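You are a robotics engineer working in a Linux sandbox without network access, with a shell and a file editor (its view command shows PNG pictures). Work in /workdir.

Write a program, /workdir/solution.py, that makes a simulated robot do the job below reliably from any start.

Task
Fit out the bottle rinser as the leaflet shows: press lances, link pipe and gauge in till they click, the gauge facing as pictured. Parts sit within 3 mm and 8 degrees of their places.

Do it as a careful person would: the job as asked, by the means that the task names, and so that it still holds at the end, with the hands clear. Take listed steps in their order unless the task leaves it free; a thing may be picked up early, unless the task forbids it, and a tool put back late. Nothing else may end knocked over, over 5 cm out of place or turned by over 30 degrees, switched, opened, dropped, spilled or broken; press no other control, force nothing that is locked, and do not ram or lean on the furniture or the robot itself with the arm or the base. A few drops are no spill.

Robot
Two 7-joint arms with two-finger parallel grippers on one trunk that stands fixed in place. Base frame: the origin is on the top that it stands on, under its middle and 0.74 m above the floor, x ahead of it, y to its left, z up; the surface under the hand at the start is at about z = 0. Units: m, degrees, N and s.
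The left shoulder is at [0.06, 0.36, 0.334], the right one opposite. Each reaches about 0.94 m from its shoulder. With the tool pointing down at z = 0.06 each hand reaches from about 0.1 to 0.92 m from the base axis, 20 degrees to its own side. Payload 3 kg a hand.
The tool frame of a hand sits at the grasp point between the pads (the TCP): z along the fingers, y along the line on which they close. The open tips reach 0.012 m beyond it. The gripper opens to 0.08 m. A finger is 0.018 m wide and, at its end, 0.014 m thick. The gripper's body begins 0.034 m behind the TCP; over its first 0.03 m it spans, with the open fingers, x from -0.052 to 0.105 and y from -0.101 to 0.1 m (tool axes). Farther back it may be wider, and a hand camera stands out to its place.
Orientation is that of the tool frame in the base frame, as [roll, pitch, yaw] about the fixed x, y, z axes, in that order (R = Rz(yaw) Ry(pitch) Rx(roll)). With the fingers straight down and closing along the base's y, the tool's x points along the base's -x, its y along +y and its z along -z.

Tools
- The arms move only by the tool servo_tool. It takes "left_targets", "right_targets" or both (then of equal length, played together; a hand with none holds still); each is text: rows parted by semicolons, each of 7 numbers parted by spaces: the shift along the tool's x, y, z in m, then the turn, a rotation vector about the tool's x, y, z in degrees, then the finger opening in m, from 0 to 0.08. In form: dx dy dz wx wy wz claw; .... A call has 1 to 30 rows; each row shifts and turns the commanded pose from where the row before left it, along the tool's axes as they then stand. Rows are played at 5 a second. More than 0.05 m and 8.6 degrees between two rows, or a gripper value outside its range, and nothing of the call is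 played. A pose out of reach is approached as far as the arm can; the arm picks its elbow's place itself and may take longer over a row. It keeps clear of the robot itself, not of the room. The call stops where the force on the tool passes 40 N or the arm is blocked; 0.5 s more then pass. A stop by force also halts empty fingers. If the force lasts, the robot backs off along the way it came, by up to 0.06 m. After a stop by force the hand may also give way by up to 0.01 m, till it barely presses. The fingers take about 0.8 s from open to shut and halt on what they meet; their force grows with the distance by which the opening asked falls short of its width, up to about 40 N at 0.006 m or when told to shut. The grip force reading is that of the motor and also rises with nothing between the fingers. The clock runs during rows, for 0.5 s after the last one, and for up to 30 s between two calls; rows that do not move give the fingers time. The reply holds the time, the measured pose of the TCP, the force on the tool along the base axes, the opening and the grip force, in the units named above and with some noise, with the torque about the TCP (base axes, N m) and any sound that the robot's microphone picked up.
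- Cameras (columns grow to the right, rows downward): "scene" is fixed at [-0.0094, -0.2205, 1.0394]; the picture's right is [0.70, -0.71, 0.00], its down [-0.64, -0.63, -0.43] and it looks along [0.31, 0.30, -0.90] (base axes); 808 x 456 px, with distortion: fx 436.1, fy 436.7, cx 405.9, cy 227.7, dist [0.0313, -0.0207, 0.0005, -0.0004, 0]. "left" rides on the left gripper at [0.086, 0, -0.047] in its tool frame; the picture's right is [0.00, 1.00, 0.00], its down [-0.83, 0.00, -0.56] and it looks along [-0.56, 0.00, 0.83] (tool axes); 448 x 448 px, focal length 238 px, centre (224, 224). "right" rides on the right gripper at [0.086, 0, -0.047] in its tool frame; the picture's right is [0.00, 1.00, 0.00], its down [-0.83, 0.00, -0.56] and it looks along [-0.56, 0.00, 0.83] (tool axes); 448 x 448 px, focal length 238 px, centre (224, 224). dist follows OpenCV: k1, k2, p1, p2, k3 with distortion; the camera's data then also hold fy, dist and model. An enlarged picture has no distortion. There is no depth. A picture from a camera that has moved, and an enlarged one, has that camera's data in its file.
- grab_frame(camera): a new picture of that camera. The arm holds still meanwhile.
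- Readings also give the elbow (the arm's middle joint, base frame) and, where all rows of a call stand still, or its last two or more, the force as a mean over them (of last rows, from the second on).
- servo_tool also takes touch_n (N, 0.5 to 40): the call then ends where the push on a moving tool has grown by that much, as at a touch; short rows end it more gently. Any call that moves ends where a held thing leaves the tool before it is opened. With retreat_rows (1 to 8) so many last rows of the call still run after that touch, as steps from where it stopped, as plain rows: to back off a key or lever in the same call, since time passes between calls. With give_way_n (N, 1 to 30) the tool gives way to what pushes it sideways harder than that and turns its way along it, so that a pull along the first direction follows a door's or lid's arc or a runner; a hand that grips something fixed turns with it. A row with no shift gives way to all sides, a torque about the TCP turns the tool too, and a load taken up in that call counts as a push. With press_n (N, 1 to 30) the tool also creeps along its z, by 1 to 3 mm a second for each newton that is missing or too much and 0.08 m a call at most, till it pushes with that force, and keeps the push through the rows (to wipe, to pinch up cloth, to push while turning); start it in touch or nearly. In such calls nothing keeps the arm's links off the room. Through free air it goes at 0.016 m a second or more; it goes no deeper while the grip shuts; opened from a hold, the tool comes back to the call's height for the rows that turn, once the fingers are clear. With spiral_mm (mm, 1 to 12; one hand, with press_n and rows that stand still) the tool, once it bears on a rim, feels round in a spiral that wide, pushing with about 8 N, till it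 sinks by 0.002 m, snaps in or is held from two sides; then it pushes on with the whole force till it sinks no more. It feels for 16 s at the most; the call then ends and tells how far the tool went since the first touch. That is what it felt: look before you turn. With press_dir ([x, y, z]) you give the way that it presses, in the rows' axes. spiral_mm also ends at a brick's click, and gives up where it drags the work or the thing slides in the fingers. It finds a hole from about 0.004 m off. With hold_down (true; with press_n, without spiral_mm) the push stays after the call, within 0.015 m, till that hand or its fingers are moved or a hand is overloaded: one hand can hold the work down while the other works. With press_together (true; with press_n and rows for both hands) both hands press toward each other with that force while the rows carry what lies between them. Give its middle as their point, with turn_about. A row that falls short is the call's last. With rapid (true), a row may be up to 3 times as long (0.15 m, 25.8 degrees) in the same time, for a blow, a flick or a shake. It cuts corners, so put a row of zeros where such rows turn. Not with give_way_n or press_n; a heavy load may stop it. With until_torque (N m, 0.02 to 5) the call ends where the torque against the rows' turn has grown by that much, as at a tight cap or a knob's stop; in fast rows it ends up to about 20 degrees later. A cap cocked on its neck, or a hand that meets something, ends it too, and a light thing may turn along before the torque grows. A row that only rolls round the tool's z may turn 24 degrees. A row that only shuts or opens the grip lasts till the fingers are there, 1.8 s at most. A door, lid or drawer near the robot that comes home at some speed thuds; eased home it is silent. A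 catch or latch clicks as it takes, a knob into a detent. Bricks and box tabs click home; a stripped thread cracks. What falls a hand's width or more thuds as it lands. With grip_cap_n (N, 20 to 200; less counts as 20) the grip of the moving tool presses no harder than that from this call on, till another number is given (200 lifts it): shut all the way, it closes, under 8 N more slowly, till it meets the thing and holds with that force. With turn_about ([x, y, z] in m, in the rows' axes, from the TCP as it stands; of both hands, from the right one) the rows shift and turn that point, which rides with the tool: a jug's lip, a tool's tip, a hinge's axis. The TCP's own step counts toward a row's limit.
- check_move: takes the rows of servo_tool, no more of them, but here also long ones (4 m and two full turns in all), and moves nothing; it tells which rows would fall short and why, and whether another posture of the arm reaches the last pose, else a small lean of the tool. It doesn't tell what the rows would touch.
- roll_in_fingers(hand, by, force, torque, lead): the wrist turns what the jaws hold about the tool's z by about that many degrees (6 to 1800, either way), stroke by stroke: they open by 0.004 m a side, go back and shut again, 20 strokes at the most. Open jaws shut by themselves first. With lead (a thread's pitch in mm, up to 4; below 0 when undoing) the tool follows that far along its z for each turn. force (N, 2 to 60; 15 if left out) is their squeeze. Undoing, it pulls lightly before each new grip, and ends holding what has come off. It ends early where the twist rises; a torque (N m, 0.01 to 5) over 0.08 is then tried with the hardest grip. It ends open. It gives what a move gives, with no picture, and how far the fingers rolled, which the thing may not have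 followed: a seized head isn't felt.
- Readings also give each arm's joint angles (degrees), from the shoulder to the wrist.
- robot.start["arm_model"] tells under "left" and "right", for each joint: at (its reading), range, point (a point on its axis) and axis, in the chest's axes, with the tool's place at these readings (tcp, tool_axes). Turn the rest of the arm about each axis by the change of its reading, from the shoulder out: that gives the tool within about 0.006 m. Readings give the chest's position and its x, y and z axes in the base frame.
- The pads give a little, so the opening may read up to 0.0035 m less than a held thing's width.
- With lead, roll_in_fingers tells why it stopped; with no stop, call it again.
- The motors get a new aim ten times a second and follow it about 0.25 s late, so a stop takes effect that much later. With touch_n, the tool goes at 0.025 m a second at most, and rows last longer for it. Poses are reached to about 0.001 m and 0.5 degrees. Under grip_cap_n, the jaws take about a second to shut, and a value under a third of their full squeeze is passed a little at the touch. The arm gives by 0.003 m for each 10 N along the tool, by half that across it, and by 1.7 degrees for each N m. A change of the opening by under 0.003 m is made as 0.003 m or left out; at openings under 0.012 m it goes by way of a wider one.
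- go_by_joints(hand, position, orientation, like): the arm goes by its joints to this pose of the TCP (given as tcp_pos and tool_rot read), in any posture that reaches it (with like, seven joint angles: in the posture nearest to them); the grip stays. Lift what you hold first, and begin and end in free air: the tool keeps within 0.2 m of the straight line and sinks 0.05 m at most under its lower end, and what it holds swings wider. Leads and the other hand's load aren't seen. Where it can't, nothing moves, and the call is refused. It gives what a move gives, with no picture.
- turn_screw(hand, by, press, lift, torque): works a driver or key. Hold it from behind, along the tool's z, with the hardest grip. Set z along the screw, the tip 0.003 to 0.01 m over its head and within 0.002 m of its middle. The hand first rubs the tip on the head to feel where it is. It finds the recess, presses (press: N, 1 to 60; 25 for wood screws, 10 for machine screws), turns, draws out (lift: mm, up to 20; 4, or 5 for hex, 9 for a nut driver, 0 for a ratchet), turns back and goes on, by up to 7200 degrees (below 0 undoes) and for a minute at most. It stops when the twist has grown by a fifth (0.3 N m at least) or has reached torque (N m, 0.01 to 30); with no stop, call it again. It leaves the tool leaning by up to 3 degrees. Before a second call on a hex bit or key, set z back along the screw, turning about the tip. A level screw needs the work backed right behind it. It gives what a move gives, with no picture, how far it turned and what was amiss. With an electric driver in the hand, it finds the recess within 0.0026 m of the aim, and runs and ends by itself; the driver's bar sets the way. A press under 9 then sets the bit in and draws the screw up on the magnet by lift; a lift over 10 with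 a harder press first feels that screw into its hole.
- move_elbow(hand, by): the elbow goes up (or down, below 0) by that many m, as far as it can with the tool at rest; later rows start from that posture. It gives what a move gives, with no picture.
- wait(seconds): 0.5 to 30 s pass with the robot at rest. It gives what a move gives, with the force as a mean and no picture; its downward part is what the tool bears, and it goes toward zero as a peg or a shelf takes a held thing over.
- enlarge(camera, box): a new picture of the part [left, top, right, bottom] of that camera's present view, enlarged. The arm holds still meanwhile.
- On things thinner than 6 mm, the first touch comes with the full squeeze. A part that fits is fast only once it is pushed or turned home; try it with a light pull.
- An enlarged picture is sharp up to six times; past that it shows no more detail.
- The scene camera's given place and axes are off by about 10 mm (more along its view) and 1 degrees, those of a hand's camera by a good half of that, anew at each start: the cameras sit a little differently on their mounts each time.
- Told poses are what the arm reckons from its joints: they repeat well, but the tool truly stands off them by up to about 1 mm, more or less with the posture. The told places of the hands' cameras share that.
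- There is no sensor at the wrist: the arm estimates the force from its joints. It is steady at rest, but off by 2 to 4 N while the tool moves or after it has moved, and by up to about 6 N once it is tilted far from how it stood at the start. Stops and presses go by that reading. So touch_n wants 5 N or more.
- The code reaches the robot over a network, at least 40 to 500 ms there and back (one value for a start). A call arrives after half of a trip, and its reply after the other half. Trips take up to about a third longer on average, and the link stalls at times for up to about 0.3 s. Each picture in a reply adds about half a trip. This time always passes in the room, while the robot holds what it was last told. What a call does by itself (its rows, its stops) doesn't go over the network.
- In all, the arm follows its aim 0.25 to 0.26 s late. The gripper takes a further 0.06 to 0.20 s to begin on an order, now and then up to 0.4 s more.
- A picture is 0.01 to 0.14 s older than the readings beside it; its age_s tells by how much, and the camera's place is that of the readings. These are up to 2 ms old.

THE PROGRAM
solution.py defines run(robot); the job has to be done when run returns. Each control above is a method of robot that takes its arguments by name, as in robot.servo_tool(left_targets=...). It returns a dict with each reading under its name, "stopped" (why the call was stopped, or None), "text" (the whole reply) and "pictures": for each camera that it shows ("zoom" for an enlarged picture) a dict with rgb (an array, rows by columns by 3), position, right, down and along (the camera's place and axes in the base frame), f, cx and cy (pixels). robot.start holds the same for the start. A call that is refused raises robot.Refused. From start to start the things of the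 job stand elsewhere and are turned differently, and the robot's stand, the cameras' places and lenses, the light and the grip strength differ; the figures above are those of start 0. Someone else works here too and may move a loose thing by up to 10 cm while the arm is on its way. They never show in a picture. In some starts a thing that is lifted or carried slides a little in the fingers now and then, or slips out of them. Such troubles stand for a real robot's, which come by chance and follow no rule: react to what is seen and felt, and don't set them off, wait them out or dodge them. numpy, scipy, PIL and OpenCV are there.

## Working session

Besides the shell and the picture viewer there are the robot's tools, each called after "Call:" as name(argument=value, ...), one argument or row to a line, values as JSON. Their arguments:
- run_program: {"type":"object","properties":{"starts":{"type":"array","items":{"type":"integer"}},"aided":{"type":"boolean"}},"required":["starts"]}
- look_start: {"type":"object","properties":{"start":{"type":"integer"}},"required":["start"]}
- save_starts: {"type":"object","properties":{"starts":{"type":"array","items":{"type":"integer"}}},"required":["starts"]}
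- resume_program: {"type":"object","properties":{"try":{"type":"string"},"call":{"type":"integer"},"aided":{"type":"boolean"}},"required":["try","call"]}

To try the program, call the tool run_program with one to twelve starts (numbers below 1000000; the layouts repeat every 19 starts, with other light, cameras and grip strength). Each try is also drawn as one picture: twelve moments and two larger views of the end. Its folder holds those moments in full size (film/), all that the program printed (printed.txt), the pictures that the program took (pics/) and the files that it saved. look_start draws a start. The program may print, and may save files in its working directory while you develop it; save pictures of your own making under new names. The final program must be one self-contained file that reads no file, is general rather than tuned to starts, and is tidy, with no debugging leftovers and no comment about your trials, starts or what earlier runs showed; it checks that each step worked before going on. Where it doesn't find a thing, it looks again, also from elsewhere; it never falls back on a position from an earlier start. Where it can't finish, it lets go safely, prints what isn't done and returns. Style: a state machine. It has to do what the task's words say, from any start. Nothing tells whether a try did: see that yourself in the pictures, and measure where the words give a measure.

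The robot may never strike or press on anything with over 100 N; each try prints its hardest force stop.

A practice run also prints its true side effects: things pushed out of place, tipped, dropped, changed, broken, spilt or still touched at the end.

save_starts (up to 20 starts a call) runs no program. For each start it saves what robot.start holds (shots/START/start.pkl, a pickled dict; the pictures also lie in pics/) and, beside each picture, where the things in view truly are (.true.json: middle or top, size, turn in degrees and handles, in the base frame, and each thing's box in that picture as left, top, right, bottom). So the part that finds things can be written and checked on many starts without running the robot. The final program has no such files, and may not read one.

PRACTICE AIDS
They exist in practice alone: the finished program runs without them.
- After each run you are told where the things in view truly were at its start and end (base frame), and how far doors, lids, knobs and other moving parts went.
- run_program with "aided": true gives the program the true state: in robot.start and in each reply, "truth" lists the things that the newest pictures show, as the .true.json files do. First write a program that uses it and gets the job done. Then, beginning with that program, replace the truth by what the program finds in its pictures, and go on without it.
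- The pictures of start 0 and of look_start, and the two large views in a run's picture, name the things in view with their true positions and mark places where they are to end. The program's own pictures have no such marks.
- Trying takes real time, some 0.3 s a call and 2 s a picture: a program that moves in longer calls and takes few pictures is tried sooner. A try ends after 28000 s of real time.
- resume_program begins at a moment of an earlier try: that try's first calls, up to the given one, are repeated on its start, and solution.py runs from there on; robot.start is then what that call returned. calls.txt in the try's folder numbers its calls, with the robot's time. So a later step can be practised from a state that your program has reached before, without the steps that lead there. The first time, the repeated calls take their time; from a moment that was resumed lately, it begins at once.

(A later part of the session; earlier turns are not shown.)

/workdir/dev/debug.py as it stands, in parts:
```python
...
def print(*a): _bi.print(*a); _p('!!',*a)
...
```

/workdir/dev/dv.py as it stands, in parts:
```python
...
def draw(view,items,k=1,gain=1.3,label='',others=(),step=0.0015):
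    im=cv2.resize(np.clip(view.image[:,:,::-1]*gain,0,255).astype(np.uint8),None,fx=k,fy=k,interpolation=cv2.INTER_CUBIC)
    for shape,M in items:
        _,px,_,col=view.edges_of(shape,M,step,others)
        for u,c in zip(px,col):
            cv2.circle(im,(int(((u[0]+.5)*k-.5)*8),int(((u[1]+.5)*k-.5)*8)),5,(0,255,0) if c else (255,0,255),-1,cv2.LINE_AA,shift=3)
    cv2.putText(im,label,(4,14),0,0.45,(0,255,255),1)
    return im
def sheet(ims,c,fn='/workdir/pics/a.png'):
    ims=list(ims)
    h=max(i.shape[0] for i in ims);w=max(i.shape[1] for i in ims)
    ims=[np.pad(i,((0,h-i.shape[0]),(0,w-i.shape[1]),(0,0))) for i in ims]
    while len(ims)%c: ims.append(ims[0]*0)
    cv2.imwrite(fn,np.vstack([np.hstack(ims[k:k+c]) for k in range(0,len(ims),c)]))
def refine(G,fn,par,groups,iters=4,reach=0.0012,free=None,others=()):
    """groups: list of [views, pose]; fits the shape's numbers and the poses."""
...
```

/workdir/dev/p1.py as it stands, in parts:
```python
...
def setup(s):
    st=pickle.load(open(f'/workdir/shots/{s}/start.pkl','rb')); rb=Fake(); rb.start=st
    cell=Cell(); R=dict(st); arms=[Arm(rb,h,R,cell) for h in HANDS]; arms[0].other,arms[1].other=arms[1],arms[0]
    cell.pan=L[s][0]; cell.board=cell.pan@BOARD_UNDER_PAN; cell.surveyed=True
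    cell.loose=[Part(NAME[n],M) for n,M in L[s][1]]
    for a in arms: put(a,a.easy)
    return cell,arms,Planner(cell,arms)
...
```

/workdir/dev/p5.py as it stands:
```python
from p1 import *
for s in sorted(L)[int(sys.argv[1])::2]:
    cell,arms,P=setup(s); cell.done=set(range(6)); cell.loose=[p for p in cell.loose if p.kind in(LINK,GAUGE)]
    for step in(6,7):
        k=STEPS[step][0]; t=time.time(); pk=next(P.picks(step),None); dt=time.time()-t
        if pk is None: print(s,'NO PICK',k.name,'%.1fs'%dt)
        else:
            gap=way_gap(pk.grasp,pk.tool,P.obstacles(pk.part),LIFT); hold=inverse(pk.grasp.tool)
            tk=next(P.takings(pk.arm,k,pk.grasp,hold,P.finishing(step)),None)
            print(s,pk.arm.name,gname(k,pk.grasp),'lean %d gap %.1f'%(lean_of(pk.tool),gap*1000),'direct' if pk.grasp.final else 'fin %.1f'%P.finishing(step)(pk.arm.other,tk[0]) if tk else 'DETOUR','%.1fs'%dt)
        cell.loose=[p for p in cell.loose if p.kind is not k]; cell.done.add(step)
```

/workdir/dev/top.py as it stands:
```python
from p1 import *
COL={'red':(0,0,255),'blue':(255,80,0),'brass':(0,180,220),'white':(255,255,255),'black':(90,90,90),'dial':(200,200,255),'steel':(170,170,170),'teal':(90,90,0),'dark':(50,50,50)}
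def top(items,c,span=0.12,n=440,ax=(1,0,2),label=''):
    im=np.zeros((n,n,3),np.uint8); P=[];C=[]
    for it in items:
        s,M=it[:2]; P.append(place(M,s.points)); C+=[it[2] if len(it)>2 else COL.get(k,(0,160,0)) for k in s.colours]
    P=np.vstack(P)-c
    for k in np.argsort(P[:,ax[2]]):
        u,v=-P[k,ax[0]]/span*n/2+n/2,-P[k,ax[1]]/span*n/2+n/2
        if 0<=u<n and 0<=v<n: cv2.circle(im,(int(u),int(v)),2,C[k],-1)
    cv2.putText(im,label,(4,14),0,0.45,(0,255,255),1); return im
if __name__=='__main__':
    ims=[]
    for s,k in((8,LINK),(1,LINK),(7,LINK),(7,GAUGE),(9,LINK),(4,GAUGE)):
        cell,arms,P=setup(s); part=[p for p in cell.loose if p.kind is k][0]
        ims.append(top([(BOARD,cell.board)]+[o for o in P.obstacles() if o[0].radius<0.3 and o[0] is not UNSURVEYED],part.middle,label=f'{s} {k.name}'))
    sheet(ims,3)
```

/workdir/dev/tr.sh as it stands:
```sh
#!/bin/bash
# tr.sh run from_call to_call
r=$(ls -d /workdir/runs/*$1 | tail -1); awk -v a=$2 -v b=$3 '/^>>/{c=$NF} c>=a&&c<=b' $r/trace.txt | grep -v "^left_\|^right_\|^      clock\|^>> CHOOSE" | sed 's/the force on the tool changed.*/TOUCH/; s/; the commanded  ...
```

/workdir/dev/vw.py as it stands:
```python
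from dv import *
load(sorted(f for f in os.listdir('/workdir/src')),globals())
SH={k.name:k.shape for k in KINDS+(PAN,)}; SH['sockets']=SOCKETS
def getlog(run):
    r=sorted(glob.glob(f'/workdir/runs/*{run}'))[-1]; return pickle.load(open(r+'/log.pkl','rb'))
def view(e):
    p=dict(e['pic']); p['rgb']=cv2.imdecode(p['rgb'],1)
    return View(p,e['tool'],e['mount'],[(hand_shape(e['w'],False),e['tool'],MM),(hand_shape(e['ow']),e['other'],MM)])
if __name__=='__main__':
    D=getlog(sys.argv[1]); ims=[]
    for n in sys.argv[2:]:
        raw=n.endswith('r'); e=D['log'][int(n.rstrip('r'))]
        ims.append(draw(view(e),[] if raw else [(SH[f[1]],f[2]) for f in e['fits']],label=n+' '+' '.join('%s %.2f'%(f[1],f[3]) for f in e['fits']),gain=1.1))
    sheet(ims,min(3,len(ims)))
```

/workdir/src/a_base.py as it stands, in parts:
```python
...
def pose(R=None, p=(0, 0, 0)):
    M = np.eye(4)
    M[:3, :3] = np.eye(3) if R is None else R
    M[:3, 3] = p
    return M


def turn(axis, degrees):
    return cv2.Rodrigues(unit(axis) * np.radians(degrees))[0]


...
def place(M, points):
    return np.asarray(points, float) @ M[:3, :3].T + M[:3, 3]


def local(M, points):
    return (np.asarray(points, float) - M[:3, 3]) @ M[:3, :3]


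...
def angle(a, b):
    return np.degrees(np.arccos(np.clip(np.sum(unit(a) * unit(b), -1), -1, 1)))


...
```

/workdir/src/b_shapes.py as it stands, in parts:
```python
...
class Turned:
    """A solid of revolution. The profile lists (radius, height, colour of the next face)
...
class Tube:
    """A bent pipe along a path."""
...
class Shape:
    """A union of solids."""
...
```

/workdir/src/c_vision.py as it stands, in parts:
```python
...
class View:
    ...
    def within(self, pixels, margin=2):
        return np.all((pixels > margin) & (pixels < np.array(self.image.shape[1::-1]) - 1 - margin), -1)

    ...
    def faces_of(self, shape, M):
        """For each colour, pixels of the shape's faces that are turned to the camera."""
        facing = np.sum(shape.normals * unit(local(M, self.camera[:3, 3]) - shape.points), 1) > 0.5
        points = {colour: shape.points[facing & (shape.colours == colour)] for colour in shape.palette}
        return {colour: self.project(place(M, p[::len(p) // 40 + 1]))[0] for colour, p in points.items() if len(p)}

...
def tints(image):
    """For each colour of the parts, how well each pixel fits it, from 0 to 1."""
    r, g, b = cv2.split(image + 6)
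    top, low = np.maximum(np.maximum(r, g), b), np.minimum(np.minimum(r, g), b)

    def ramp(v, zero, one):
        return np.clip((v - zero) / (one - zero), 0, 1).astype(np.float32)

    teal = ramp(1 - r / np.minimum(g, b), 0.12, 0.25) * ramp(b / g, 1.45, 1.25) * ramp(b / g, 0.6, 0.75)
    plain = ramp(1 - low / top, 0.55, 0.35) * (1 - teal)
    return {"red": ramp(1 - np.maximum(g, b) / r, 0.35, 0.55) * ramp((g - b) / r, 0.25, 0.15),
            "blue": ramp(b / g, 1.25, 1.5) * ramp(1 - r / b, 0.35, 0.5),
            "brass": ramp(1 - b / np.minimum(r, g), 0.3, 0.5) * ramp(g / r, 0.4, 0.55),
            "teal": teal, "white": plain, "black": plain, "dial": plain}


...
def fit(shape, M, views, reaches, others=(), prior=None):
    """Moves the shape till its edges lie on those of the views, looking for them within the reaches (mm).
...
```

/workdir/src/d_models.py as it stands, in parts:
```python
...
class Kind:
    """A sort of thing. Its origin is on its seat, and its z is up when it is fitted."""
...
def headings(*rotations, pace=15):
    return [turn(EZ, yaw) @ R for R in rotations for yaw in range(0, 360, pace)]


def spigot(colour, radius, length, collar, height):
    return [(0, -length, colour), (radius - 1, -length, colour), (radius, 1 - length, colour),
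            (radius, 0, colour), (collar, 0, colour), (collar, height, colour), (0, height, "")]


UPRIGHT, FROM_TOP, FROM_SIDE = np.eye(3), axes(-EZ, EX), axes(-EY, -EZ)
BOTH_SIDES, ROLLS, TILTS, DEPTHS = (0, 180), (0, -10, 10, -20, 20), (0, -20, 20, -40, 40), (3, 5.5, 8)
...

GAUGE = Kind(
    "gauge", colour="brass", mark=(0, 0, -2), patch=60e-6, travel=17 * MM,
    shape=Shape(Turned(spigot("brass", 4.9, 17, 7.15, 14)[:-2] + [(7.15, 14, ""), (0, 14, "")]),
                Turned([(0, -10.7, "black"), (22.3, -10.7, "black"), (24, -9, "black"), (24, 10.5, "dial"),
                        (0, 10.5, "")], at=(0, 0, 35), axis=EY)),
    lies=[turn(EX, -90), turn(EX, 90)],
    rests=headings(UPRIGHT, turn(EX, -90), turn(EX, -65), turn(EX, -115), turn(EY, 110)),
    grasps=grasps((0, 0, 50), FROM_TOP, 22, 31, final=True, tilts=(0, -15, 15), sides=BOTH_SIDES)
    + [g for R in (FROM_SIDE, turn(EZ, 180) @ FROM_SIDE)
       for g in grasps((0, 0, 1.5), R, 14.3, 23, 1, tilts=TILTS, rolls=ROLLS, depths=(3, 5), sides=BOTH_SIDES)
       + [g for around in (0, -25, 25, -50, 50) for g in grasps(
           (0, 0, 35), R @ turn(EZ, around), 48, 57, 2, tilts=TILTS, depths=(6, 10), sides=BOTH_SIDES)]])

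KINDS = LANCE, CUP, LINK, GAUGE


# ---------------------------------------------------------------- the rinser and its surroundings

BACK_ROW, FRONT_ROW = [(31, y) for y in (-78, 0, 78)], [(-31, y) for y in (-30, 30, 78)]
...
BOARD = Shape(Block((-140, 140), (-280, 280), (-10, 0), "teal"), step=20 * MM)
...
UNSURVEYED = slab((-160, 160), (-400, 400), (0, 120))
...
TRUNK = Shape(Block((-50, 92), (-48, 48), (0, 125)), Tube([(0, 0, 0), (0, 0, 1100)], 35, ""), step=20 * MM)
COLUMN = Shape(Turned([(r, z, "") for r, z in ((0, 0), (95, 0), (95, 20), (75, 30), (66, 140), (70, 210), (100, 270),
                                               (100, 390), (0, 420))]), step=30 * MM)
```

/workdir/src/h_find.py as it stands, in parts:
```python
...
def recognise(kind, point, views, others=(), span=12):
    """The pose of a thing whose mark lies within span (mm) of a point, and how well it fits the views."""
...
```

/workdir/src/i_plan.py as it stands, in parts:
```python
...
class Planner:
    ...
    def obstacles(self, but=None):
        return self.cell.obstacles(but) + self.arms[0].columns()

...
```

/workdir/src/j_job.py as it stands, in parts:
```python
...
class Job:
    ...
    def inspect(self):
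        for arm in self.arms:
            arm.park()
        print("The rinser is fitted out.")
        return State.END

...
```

```bash
cd /workdir && python - <<'E'
s=open('src/d_models.py').read()
a=s.index('COLUMN = ')
s=s[:a]+'''COLUMN = Shape(Turned([(r, z, "") for r, z in ((0, 0), (102, 0), (102, 230), (118, 280), (118, 390), (0, 440))]),
               step=30 * MM)
'''
open('src/d_models.py','w').write(s)
E
cd dev && cat > t5.py <<'E'
from top import *
ims=[]
for s in range(19):
    cell,arms,P=setup(s)
    ims.append(top([(BOARD,cell.board)]+[o for o in P.obstacles() if o[0].radius<0.3 and o[0] is not UNSURVEYED],np.array([0.3,0,0]),span=0.45,n=400,label=f'{s}')[70:330])
sheet(ims,4)
E
python t5.py; (python p5.py 0 > o0.txt & python p5.py 1 > o1.txt; wait); sort -n o0.txt o1.txt
```

```text
0 left link pipe#607 w17 p[30, 2, -5] lean 4 gap 10.0 fin 0.2 3.0s
0 right gauge#350 w48 p[-1, -6, 33] lean 20 gap 9.9 fin 2.1 3.1s
1 left gauge#310 w48 p[0, -6, 33] lean 17 gap 8.5 fin 2.1 1.5s
1 left link pipe#10 w70 p[0, 5, -11] lean 5 gap 7.1 fin 0.2 2.4s
2 left gauge#206 w14 p[0, -3, 2] lean 0 gap 10.0 fin 2.1 0.7s
2 left link pipe#819 w17 p[30, 5, 8] lean 5 gap 5.1 DETOUR 9.3s
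3 left link pipe#7 w70 p[0, 3, -11] lean 36 gap 10.0 fin 0.3 1.4s
3 right gauge#349 w48 p[0, -10, 35] lean 0 gap 10.0 fin 2.4 3.4s
4 left link pipe#3F w14 p[0, 1, 31] lean 25 gap 10.0 direct 1.9s
4 right gauge#214 w14 p[-1, -3, 2] lean 10 gap 10.0 fin 2.1 1.5s
5 left link pipe#7 w70 p[0, 3, -11] lean 4 gap 10.0 fin 0.3 2.3s
5 right gauge#206 w14 p[0, -3, 2] lean 0 gap 10.0 fin 2.0 0.8s
6 right gauge#206 w14 p[0, -3, 2] lean 0 gap 4.2 fin 2.0 2.0s
6 right link pipe#9 w70 p[0, 5, -11] lean 5 gap 10.0 fin 0.3 1.8s
7 left link pipe#519 w17 p[30, 5, -3] lean 4 gap 10.0 fin 0.4 4.0s
7 right gauge#377 w48 p[-3, -9, 37] lean 19 gap 5.4 DETOUR 1.9s
8 left gauge#206 w14 p[0, -3, 2] lean 1 gap 7.2 fin 2.2 1.1s
8 right link pipe#10 w70 p[0, 5, -11] lean 4 gap 10.0 fin 0.3 1.9s
9 left link pipe#833 w17 p[31, 8, 8] lean 9 gap 10.0 fin 3.0 1.8s
9 right gauge#206 w14 p[0, -3, 2] lean 0 gap 6.7 fin 2.1 0.9s
10 left gauge#366 w48 p[0, -6, 35] lean 0 gap 2.2 DETOUR 8.7s
10 left link pipe#11 w70 p[0, 8, -11] lean 5 gap 6.8 fin 0.3 4.0s
11 left link pipe#533 w17 p[31, 8, -3] lean 8 gap 10.0 fin 0.2 1.9s
11 right gauge#206 w14 p[0, -3, 2] lean 0 gap 10.0 fin 2.4 0.9s
12 right gauge#206 w14 p[0, -3, 2] lean 0 gap 5.7 fin 2.0 2.3s
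12 right link pipe#529 w17 p[31, 3, -3] lean 11 gap 10.0 fin 0.3 1.8s
13 left link pipe#10 w70 p[0, 5, -11] lean 5 gap 4.4 fin 0.3 6.3s
13 right gauge#349 w48 p[0, -10, 35] lean 0 gap 10.0 fin 2.4 3.0s
14 right gauge#349 w48 p[0, -10, 35] lean 0 gap 10.0 fin 2.4 3.4s
14 right link pipe#669 w17 p[30, 5, 2] lean 4 gap 10.0 fin 3.0 3.8s
15 left link pipe#7 w70 p[0, 3, -11] lean 4 gap 10.0 fin 0.3 1.8s
15 right gauge#206 w14 p[0, -3, 2] lean 1 gap 7.6 fin 2.0 0.9s
16 left link pipe#10 w70 p[0, 5, -11] lean 5 gap 8.1 fin 0.3 2.5s
16 right gauge#367 w48 p[0, -6, 35] lean 0 gap 4.9 DETOUR 8.3s
17 right gauge#206 w14 p[0, -3, 2] lean 0 gap 10.0 fin 2.0 1.1s
17 right link pipe#671 w17 p[30, 8, 2] lean 5 gap 6.0 fin 0.3 6.0s
18 left gauge#350 w48 p[-1, -6, 33] lean 17 gap 9.5 fin 2.1 3.1s
18 right link pipe#307 w17 p[-30, 2, 0] lean 4 gap 10.0 fin 0.2 2.7s
```

View /workdir/pics/a.png

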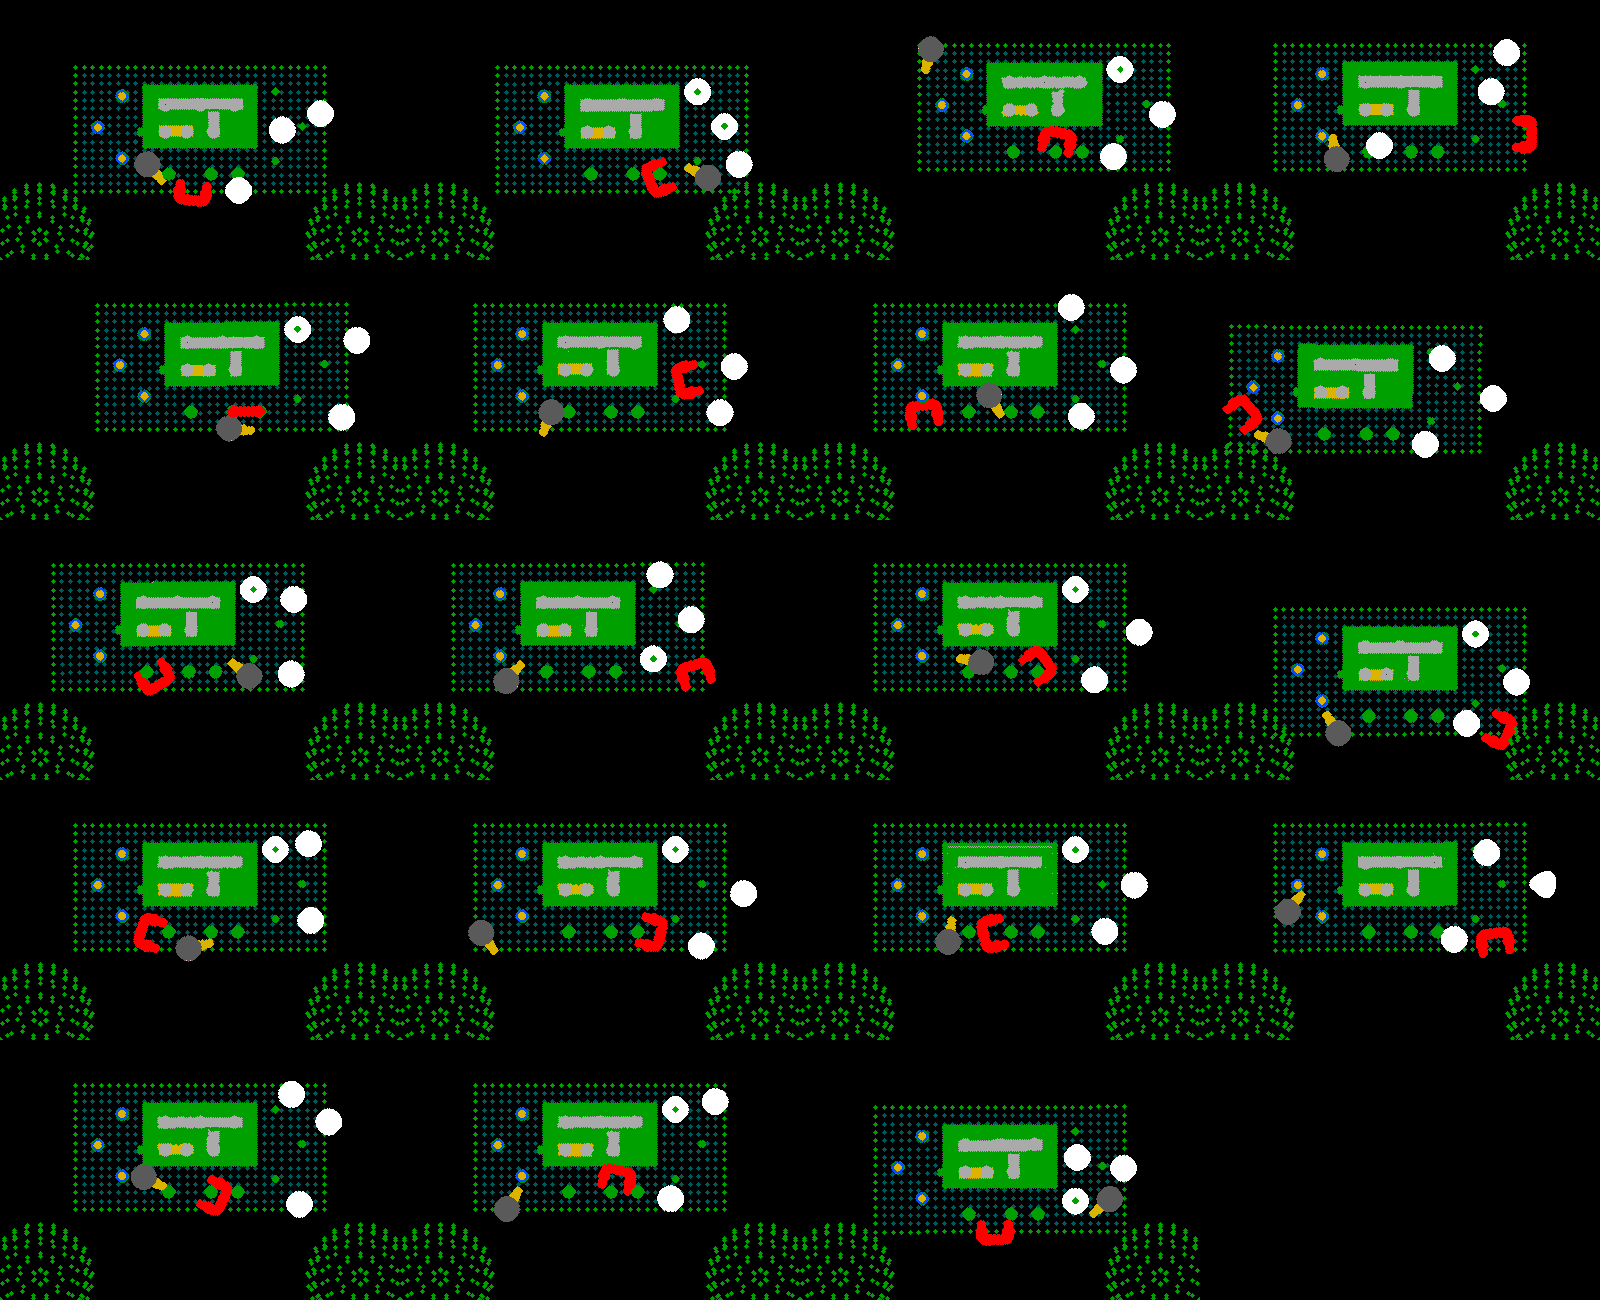

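```bash
cd /workdir/dev && cat > g2.py <<'E'
from vw import *
for r in sorted(glob.glob('/workdir/runs/010*')):
    D=getlog(r.split('/')[-1]); out={'black':[],'white':[],'dial':[]}
    for n,e in enumerate(D['log']):
        fs=[f for f in e['fits'] if f[1] in('gauge','neck cup') and f[3]>0.7]
        if not fs: continue
        v=view(e); f=fs[-1]
        for c,px in v.faces_of(SH[f[1]],f[2]).items():
            px=px[v.within(px)].astype(int)
            if c in out and len(px)>5: out[c].append(np.percentile(v.image[px[:,1],px[:,0]].mean(1),[25,50,75]))
    print(r[-9:],{c:(np.array(o)[:,1].min().round(),np.median(np.array(o)[:,1]).round(),np.array(o)[:,1].max().round()) for c,o in out.items() if o}, [int(o[1]) for o in out['black']])
E
python g2.py | sed 's/np.float..//g'; ls /workdir/runs/009_start6/film /workdir/runs/00[3-6]*/pics | head -60
```

```text
10_start0 {'black': ((37.0), (44.0), (45.0)), 'white': ((54.0), (88.0), (123.0))} [36, 45, 44, 44]
10_start1 {'black': ((15.0), (21.0), (34.0)), 'white': ((47.0), (60.0), (115.0))} [20, 23, 17, 22, 19, 15, 19, 33, 27, 30]
0_start10 {'black': ((61.0), (71.0), (75.0)), 'white': ((74.0), (110.0), (151.0))} [66, 74, 75, 61]
0_start11 {'black': ((22.0), (43.0), (49.0)), 'white': ((76.0), (110.0), (150.0))} [39, 45, 45, 42, 46, 32, 21, 49, 42, 32, 47]
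0_start15 {'black': ((28.0), (36.0), (54.0)), 'white': ((67.0), (96.0), (149.0))} [41, 41, 54, 43, 46, 36, 36, 28, 36, 31, 36, 28, 28, 32, 45, 50]
10_start2 {'black': ((33.0), (35.0), (48.0)), 'white': ((56.0), (79.0), (123.0))} [33, 33, 47, 37]
10_start4 {'black': ((31.0), (38.0), (90.0)), 'white': ((58.0), (86.0), (111.0))} [66, 90, 70, 56, 38, 35, 30, 39, 37, 33, 38]
10_start7 {'black': ((39.0), (43.0), (50.0)), 'white': ((63.0), (96.0), (142.0))} [38, 43, 48, 41, 42, 50, 39, 39, 47, 44, 45, 43, 40, 44, 39]
/workdir/runs/003_start6/pics:
000_left.json
000_left.png
000_right.json
000_right.png
000_scene.json
000_scene.png
005_right.json
005_right.png
006_zoom.json
006_zoom.png
007_zoom.json
007_zoom.png
008_zoom.json
008_zoom.png
009_zoom.json
009_zoom.png
010_zoom.json
010_zoom.png
011_zoom.json
011_zoom.png
012_zoom.json
012_zoom.png
013_zoom.json
013_zoom.png
016_right.json
016_right.png
017_zoom.json
017_zoom.png
018_scene.json
018_scene.png

/workdir/runs/004_start6/pics:
000_left.json
000_left.png
000_right.json
000_right.png
000_scene.json
000_scene.png
005_zoom.json
005_zoom.png
007_zoom.json
007_zoom.png
009_zoom.json
009_zoom.png
010_zoom.json
010_zoom.png
011_zoom.json
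011_zoom.png
014_zoom.json
014_zoom.png
015_zoom.json
015_zoom.png
017_zoom.json
017_zoom.png
020_zoom.json
020_zoom.png
025_zoom.json
025_zoom.png
027_zoom.json
```

```bash
cd /workdir/dev && ./tr.sh 010_start15 316 350 | head -20; python vw.py 010_start15 89r 90r 91r 80r 79r 78r
```

```text
>> RECOVER step 7 right call 316
>> SEARCH step 7 right call 320
recognise gauge v[90, 91] 0.55 [ 368.74 -185.79 28.04] err [-1.3 0.2 -1. ] tilt 84.4/68
recognise gauge v[92, 93] 0.48 [ 368.83 -186.18 29.68] err [-1.2 -0.2 0.7] tilt 66.7/68
!! search: the right arm has no clear way
>> RECOVER step 7 right call 330
>> SEARCH step 7 right call 334
recognise gauge v[95, 96] 0.59 [ 367.81 -185.55 35.4 ] err [-2.2 0.5 6.4] tilt 109.4/68
recognise gauge v[97, 98] 0.53 [ 369.04 -187.88 33.83] err [-1. -1.9 4.8] tilt 109.7/68
!! search: the right arm has no clear way
>> RECOVER step 7 right call 343
>> SEARCH step 7 right call 347
recognise gauge v[100, 101] 0.58 [ 368.67 -186.61 26.53] err [-1.3 -0.6 -2.5] tilt 77.5/68
recognise gauge v[102, 103] 0.46 [ 368.54 -186.18 29.58] err [-1.5 -0.2 0.6] tilt 68.1/68
!! search: the right arm has no clear way
```

View /workdir/pics/a.png

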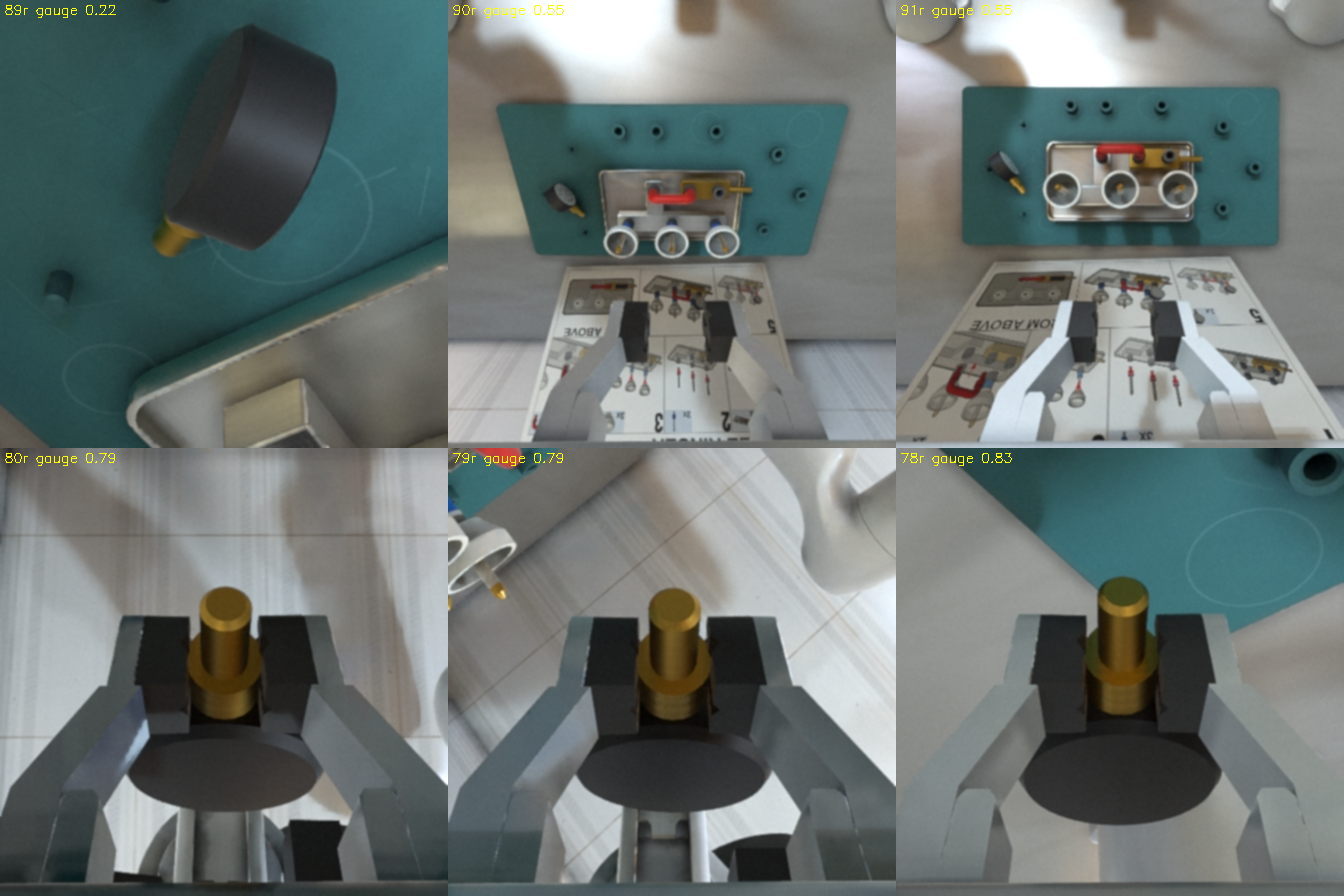

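```bash
cd /workdir/dev && python vw.py 010_start15 92r 93r 98r
```

```text
(no output)
```

View /workdir/pics/a.png

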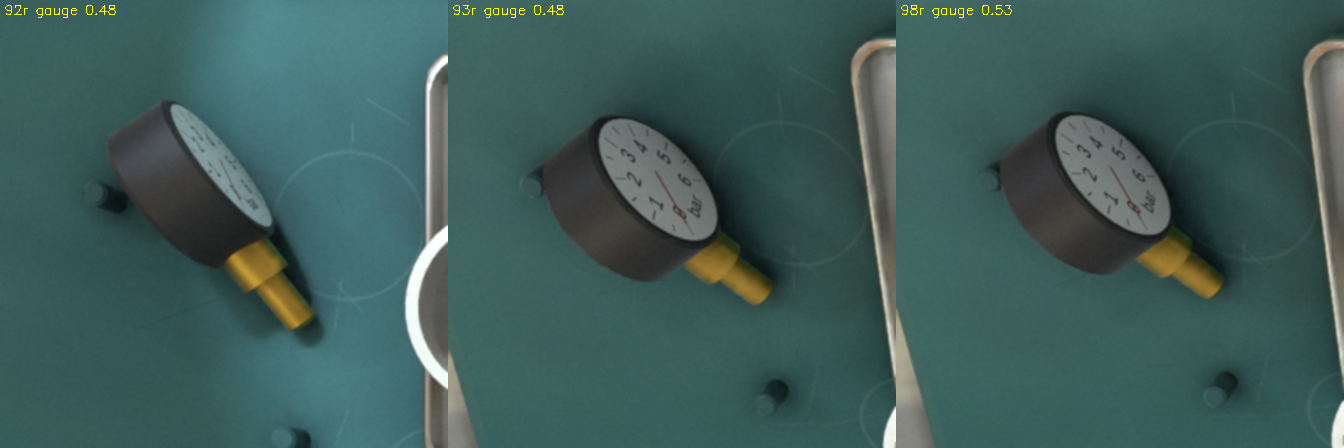

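```bash
cd /workdir/dev && cat > g3.py <<'E'
from vw import *
def G(back=10.7,front=10.5,cb=1.7,cf=1.5,R=24,disc=21.5,zc=35,sr=4.9,cr=7.15,L=17):
    return Shape(Turned(spigot("brass", sr, L, cr, 14)[:-2] + [(cr, 14, ""), (0, 14, "")]),
        Turned([(0,-back,"black"),(R-cb,-back,"black"),(R,-back+cb,"black"),(R,front-cf,"black"),(R-cf,front,"black"),(disc,front,"dial"),(0,front,"")],at=(0,0,zc),axis=EY))
D=getlog('010_start15'); V=[view(D['log'][n]) for n in(92,93,97,98,102,103)]
K=Kind('g',G(),'brass',(0,0,-2),headings(*[turn(EY,a)@turn(EZ,r) for a in(68,-68) for r in(0,30,-30)]))
f=D['log'][92]['fits'][0]; M,s=recognise(K,place(f[2],np.array(K.mark)*MM),V[:2],span=8); print(s,angle(M[:3,2],EZ),angle(M[:3,1],EZ))
groups=[[V,M]]
for run in('010_start1','010_start4','010_start11','009_start6'):
    D=getlog(run)
    for e in D['log']:
        for f in e['fits']:
            if f[1]=='gauge' and f[0] in('locate_in_hand','refit') and f[3]>0.7: groups.append([[view(e)],f[2]])
print(len(groups))
par=refine(globals(),G,dict(back=10.7,front=10.5,cb=1.7,cf=1.5,R=24,disc=21.5,zc=35,sr=4.9,cr=7.15,L=17),groups,iters=4,free=['back','front','cb','cf','disc','zc','sr','cr','L'])
S=G(**par); sheet([draw(g[0][k],[(S,g[1])],gain=1.5) for g,k in[(groups[0],0),(groups[0],1),(groups[4],0),(groups[5],0),(groups[6],0),(groups[7],0)]],3)
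print([round(fit(S,g[1],g[0],FINE)[1],2) for g in groups]); print([round(fit(GAUGE.shape,g[1],g[0],FINE)[1],2) for g in groups])
E
python g3.py | sed 's/np.float..//g'
```

```text
0.859518 67.78018496830525 91.577195216157
28
0 mad px 0.78 {'back': 10.78, 'front': 10.88, 'cb': 2.09, 'cf': 1.19, 'R': 24.0, 'disc': 21.5, 'zc': 34.67, 'sr': 4.91, 'cr': 7.6, 'L': 17.29}
1 mad px 0.48 {'back': 10.89, 'front': 11.04, 'cb': 2.14, 'cf': 1.2, 'R': 24.0, 'disc': 21.5, 'zc': 34.25, 'sr': 4.92, 'cr': 7.87, 'L': 17.59}
2 mad px 0.32 {'back': 11.02, 'front': 11.03, 'cb': 2.19, 'cf': 1.21, 'R': 24.0, 'disc': 21.5, 'zc': 34.07, 'sr': 4.95, 'cr': 7.94, 'L': 17.68}
3 mad px 0.24 {'back': 11.11, 'front': 11.0, 'cb': 2.22, 'cf': 1.19, 'R': 24.0, 'disc': 21.5, 'zc': 34.04, 'sr': 4.97, 'cr': 7.96, 'L': 17.69}
[(0.88), (0.9), (0.9), (0.87), (0.97), (0.88), (0.84), (0.91), (0.9), (0.92), (0.97), (0.86), (0.87), (0.74), (0.9), (0.89), (0.88), (0.77), (0.85), (0.83), (0.88), (0.83), (0.87), (0.91), (0.97), (0.87), (0.85), (0.94)]
[(0.82), (0.79), (0.73), (0.71), (0.91), (0.81), (0.81), (0.78), (0.8), (0.8), (0.87), (0.78), (0.8), (0.61), (0.78), (0.8), (0.8), (0.76), (0.8), (0.75), (0.81), (0.75), (0.77), (0.81), (0.71), (0.79), (0.8), (0.77)]
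```

View /workdir/pics/a.png

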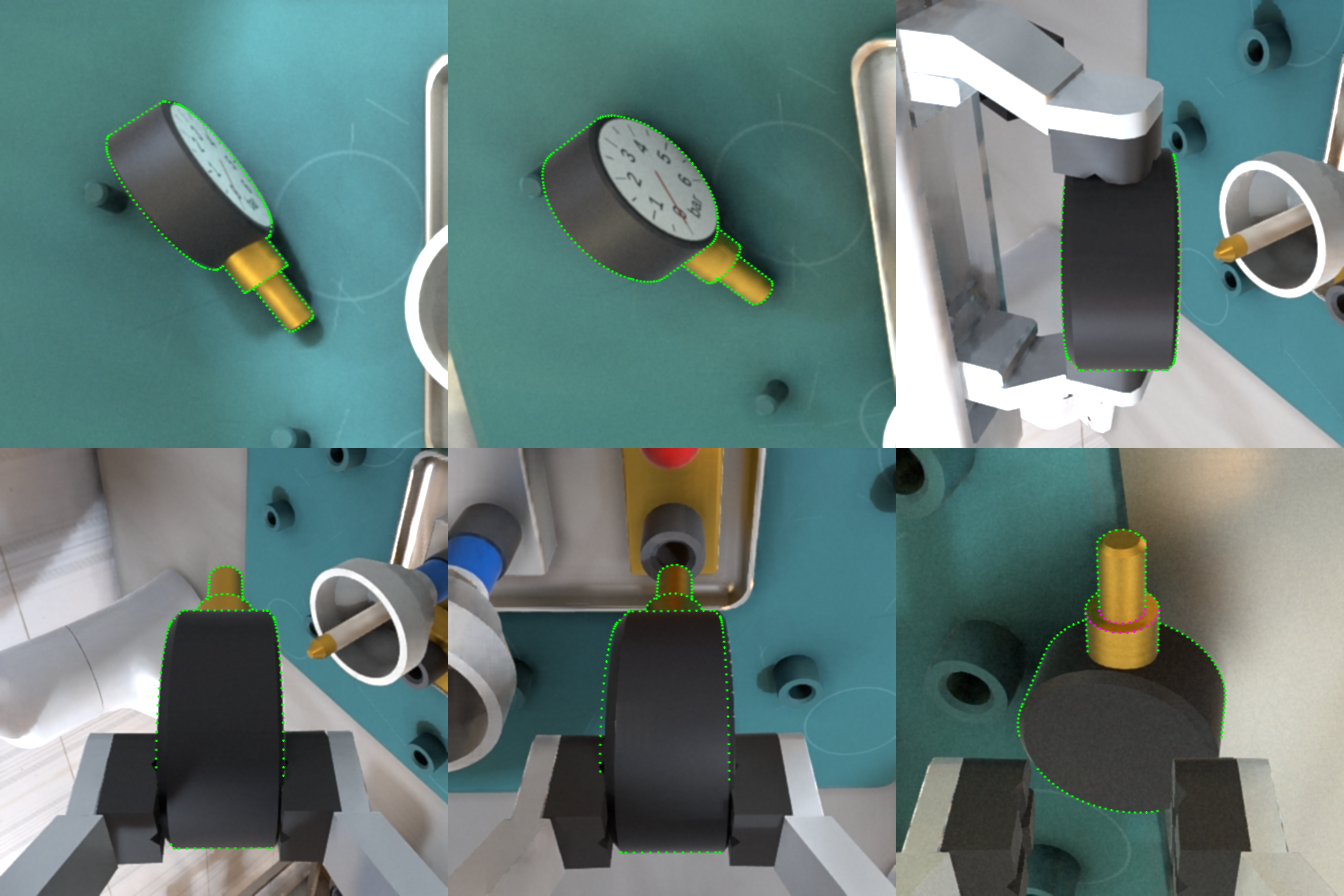

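```bash
cd /workdir && python - <<'E'
s=open('src/d_models.py').read()
a=s.index('GAUGE = Kind('); b=s.index('KINDS = ')
s=s[:a]+'''GAUGE = Kind(
    "gauge", colour="brass", mark=(0, 0, -2), patch=60e-6, travel=18 * MM,
    shape=Shape(Turned(spigot("brass", 5, 17.8, 8, 13)[:-2] + [(8, 13, ""), (0, 13, "")]),
                Turned([(0, -11, "black"), (21.8, -11, "black"), (24, -8.8, "black"), (24, 9.8, "black"),
                        (22.8, 11, "black"), (21.5, 11, "dial"), (0, 11, "")], at=(0, 0, 34), axis=EY)),
    lies=[turn(EX, -90), turn(EX, 90)],
    rests=headings(UPRIGHT, *(turn(EX, side * tilt) for side in (-1, 1) for tilt in (65, 90, 115)),
                   turn(EY, 68), turn(EY, -68)),
    grasps=[g for R in (FROM_TOP, FROM_TOP @ turn(EZ, 180))
            for g in grasps((0, 0, 49), R, 22, 31, final=True, tilts=(0, -15, -30))]
    + [g for R in (FROM_SIDE, turn(EZ, 180) @ FROM_SIDE)
       for g in grasps((0, 0, 0.5), R, 16, 24, 1, tilts=TILTS, rolls=ROLLS, depths=(3, 5), sides=BOTH_SIDES)
       + [g for around in range(-75, 76, 15) for g in grasps(
           (0, 0, 34), R @ turn(EZ, around), 48, 56, 2, tilts=TILTS, depths=(6, 10, 14), sides=BOTH_SIDES)]]
    + [g for R in (FROM_TOP @ turn(EY, 90), FROM_TOP @ turn(EY, -90))
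       for g in grasps((0, 0, 34), R, 22, 31, 2, tilts=TILTS, depths=(10,), sides=BOTH_SIDES)])

'''+s[b:]
open('src/d_models.py','w').write(s)
s=open('src/c_vision.py').read()
s=s.replace('''    plain = ramp(1 - low / top, 0.55, 0.35) * (1 - teal)
''','''    plain = ramp(1 - low / top, 0.55, 0.35) * (1 - teal)
    level = low / (np.median(g[teal > 0.5]) if np.mean(teal > 0.5) > 0.05 else 100)
''').replace('''"white": plain, "black": plain, "dial": plain}''','''"white": plain,
            "black": plain * ramp(level, 1.3, 0.9), "dial": plain * ramp(level, 0.7, 1.1)}''')
open('src/c_vision.py','w').write(s)
E
cd dev; cat > g4.py <<'E'
from vw import *
for g in GAUGE.grasps[:3]: print(local(g.tool,[0,0,-18*MM])*1000)
D=getlog('010_start15'); V=[view(D['log'][n]) for n in(92,93,97,98,102,103)]
f=D['log'][92]['fits'][0]; t=time.time(); M,s=recognise(GAUGE,place(f[2],np.array(GAUGE.mark)*MM),V[:2],span=6); print(s,angle(M[:3,2],EZ),angle(M[:3,1],EZ),time.time()-t)
flip=pose(turn(EZ,180)); print('flipped',fit(GAUGE.shape,M@flip,V[:2],FINE)[1]); ims=[draw(v,[(GAUGE.shape,M)],gain=1.5) for v in V[:2]]
for r in sorted(glob.glob('/workdir/runs/010*')):
    D=getlog(r.split('/')[-1]); o=[]
    for n,e in enumerate(D['log'][:40]):
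        for f in e['fits']:
            if f[1]=='gauge' and f[3]>0.6:
                v=view(e); o.append('%.2f/%.2f'%(fit(GAUGE.shape,f[2],[v],FINE)[1],fit(GAUGE.shape,f[2]@flip,[v],FINE)[1]))
    print(r[-8:],o)
def LK(h=28,R=7,b=8.4,cr=8.5,ch=11,sr=5,L=18):
    B=[(30-b+b*np.cos(a),0,h-b+b*np.sin(a)) for a in np.linspace(0,np.pi/2,6)]
    return Shape(Tube([(30,0,7)]+B+[(-x,y,z) for x,y,z in B[::-1]]+[(-30,0,7)],R,"red"),*(Turned(spigot("red",sr,L,cr,ch),at=(x,0,0)) for x in(-30,30)))
def LA(L=17,sr=5,cr=9,ch=16,cc=1.4,r=4,n0=70,n1=76.5,top=81,tr=1.5):
    return Shape(Turned([(0,-L,"steel"),(sr-1,-L,"steel"),(sr,1-L,"steel"),(sr,0,"blue"),(cr,0,"blue"),(cr,ch-cc,"blue"),(cr-cc,ch,"blue"),(r,ch,"steel"),(r,n0,"brass"),(r,n1,"brass"),(tr,top,"brass"),(0,top,"")]))
for nm,fn,free in(('link pipe',LK,None),('lance',LA,['L','sr','cr','ch','r','n0','n1','top','tr'])):
    groups=[]
    for run in('010_start1','010_start7','010_start11','010_start15'):
        for e in getlog(run)['log']:
            for f in e['fits']:
                if f[1]==nm and f[0] in('locate_in_hand',) +(('refit',) if nm!='lance' else()) and f[3]>0.69: groups.append([[view(e)],f[2]])
    groups=groups[:26]
    import inspect; p0={k:v.default for k,v in inspect.signature(fn).parameters.items()}
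    par=refine(globals(),fn,p0,groups,iters=4,free=free); S=fn(**par)
    print(np.mean([fit(S,g[1],g[0],FINE)[1] for g in groups]),np.mean([fit(fn(),g[1],g[0],FINE)[1] for g in groups]))
    ims+=[draw(g[0][0],[(S,g[1])],gain=1.4) for g in groups[1:6:4]]
sheet(ims,3)
E
python g4.py | sed 's/np.float..//g'
```

```text
[ 0.  0. 70.]
[17.3409  0.     67.717 ]
[33.5     0.     61.0237]
0.8602634 68.0322657100021 89.83054512734863 4.331637859344482
flipped 0.8581081
0_start0 ['0.75/0.59', '0.65/0.61', '0.86/0.69', '0.75/0.62']
0_start1 ['0.76/0.61', '0.74/0.59', '0.86/0.67', '0.89/0.64']
_start10 ['0.84/0.65', '0.77/0.69', '0.93/0.75', '0.93/0.74']
_start11 ['0.84/0.65', '0.75/0.68', '0.87/0.66', '0.93/0.69']
_start15 ['0.61/0.54', '0.73/0.57', '0.92/0.68', '0.85/0.64']
0_start2 ['0.75/0.63', '0.77/0.62', '0.92/0.71', '0.88/0.65']
0_start4 ['0.76/0.65', '0.68/0.68', '0.84/0.73', '0.92/0.70']
0_start7 ['0.82/0.67', '0.79/0.71', '0.86/0.67', '0.93/0.71']
0 mad px 0.46 {'h': 28.15, 'R': 6.91, 'b': 8.47, 'cr': 8.44, 'ch': 11.12, 'sr': 4.92, 'L': 17.84}
1 mad px 0.36 {'h': 28.18, 'R': 6.89, 'b': 8.42, 'cr': 8.43, 'ch': 11.13, 'sr': 4.91, 'L': 17.83}
2 mad px 0.36 {'h': 28.19, 'R': 6.88, 'b': 8.41, 'cr': 8.43, 'ch': 11.13, 'sr': 4.91, 'L': 17.84}
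3 mad px 0.36 {'h': 28.2, 'R': 6.88, 'b': 8.41, 'cr': 8.43, 'ch': 11.13, 'sr': 4.91, 'L': 17.85}
0.82305974 0.8118303
0 mad px 0.34 {'L': 17.64, 'sr': 4.95, 'cr': 9.01, 'ch': 16.2, 'cc': 1.4, 'r': 3.99, 'n0': 70.09, 'n1': 76.07, 'top': 80.88, 'tr': 1.23}
1 mad px 0.29 {'L': 17.81, 'sr': 4.96, 'cr': 9.01, 'ch': 16.25, 'cc': 1.4, 'r': 3.98, 'n0': 70.18, 'n1': 76.09, 'top': 80.87, 'tr': 1.18}
2 mad px 0.29 {'L': 17.92, 'sr': 4.96, 'cr': 9.01, 'ch': 16.27, 'cc': 1.4, 'r': 3.97, 'n0': 70.24, 'n1': 76.12, 'top': 80.9, 'tr': 1.16}
3 mad px 0.29 {'L': 18.0, 'sr': 4.96, 'cr': 9.0, 'ch': 16.28, 'cc': 1.4, 'r': 3.97, 'n0': 70.31, 'n1': 76.16, 'top': 80.94, 'tr': 1.15}
0.8651107 0.85048455
```

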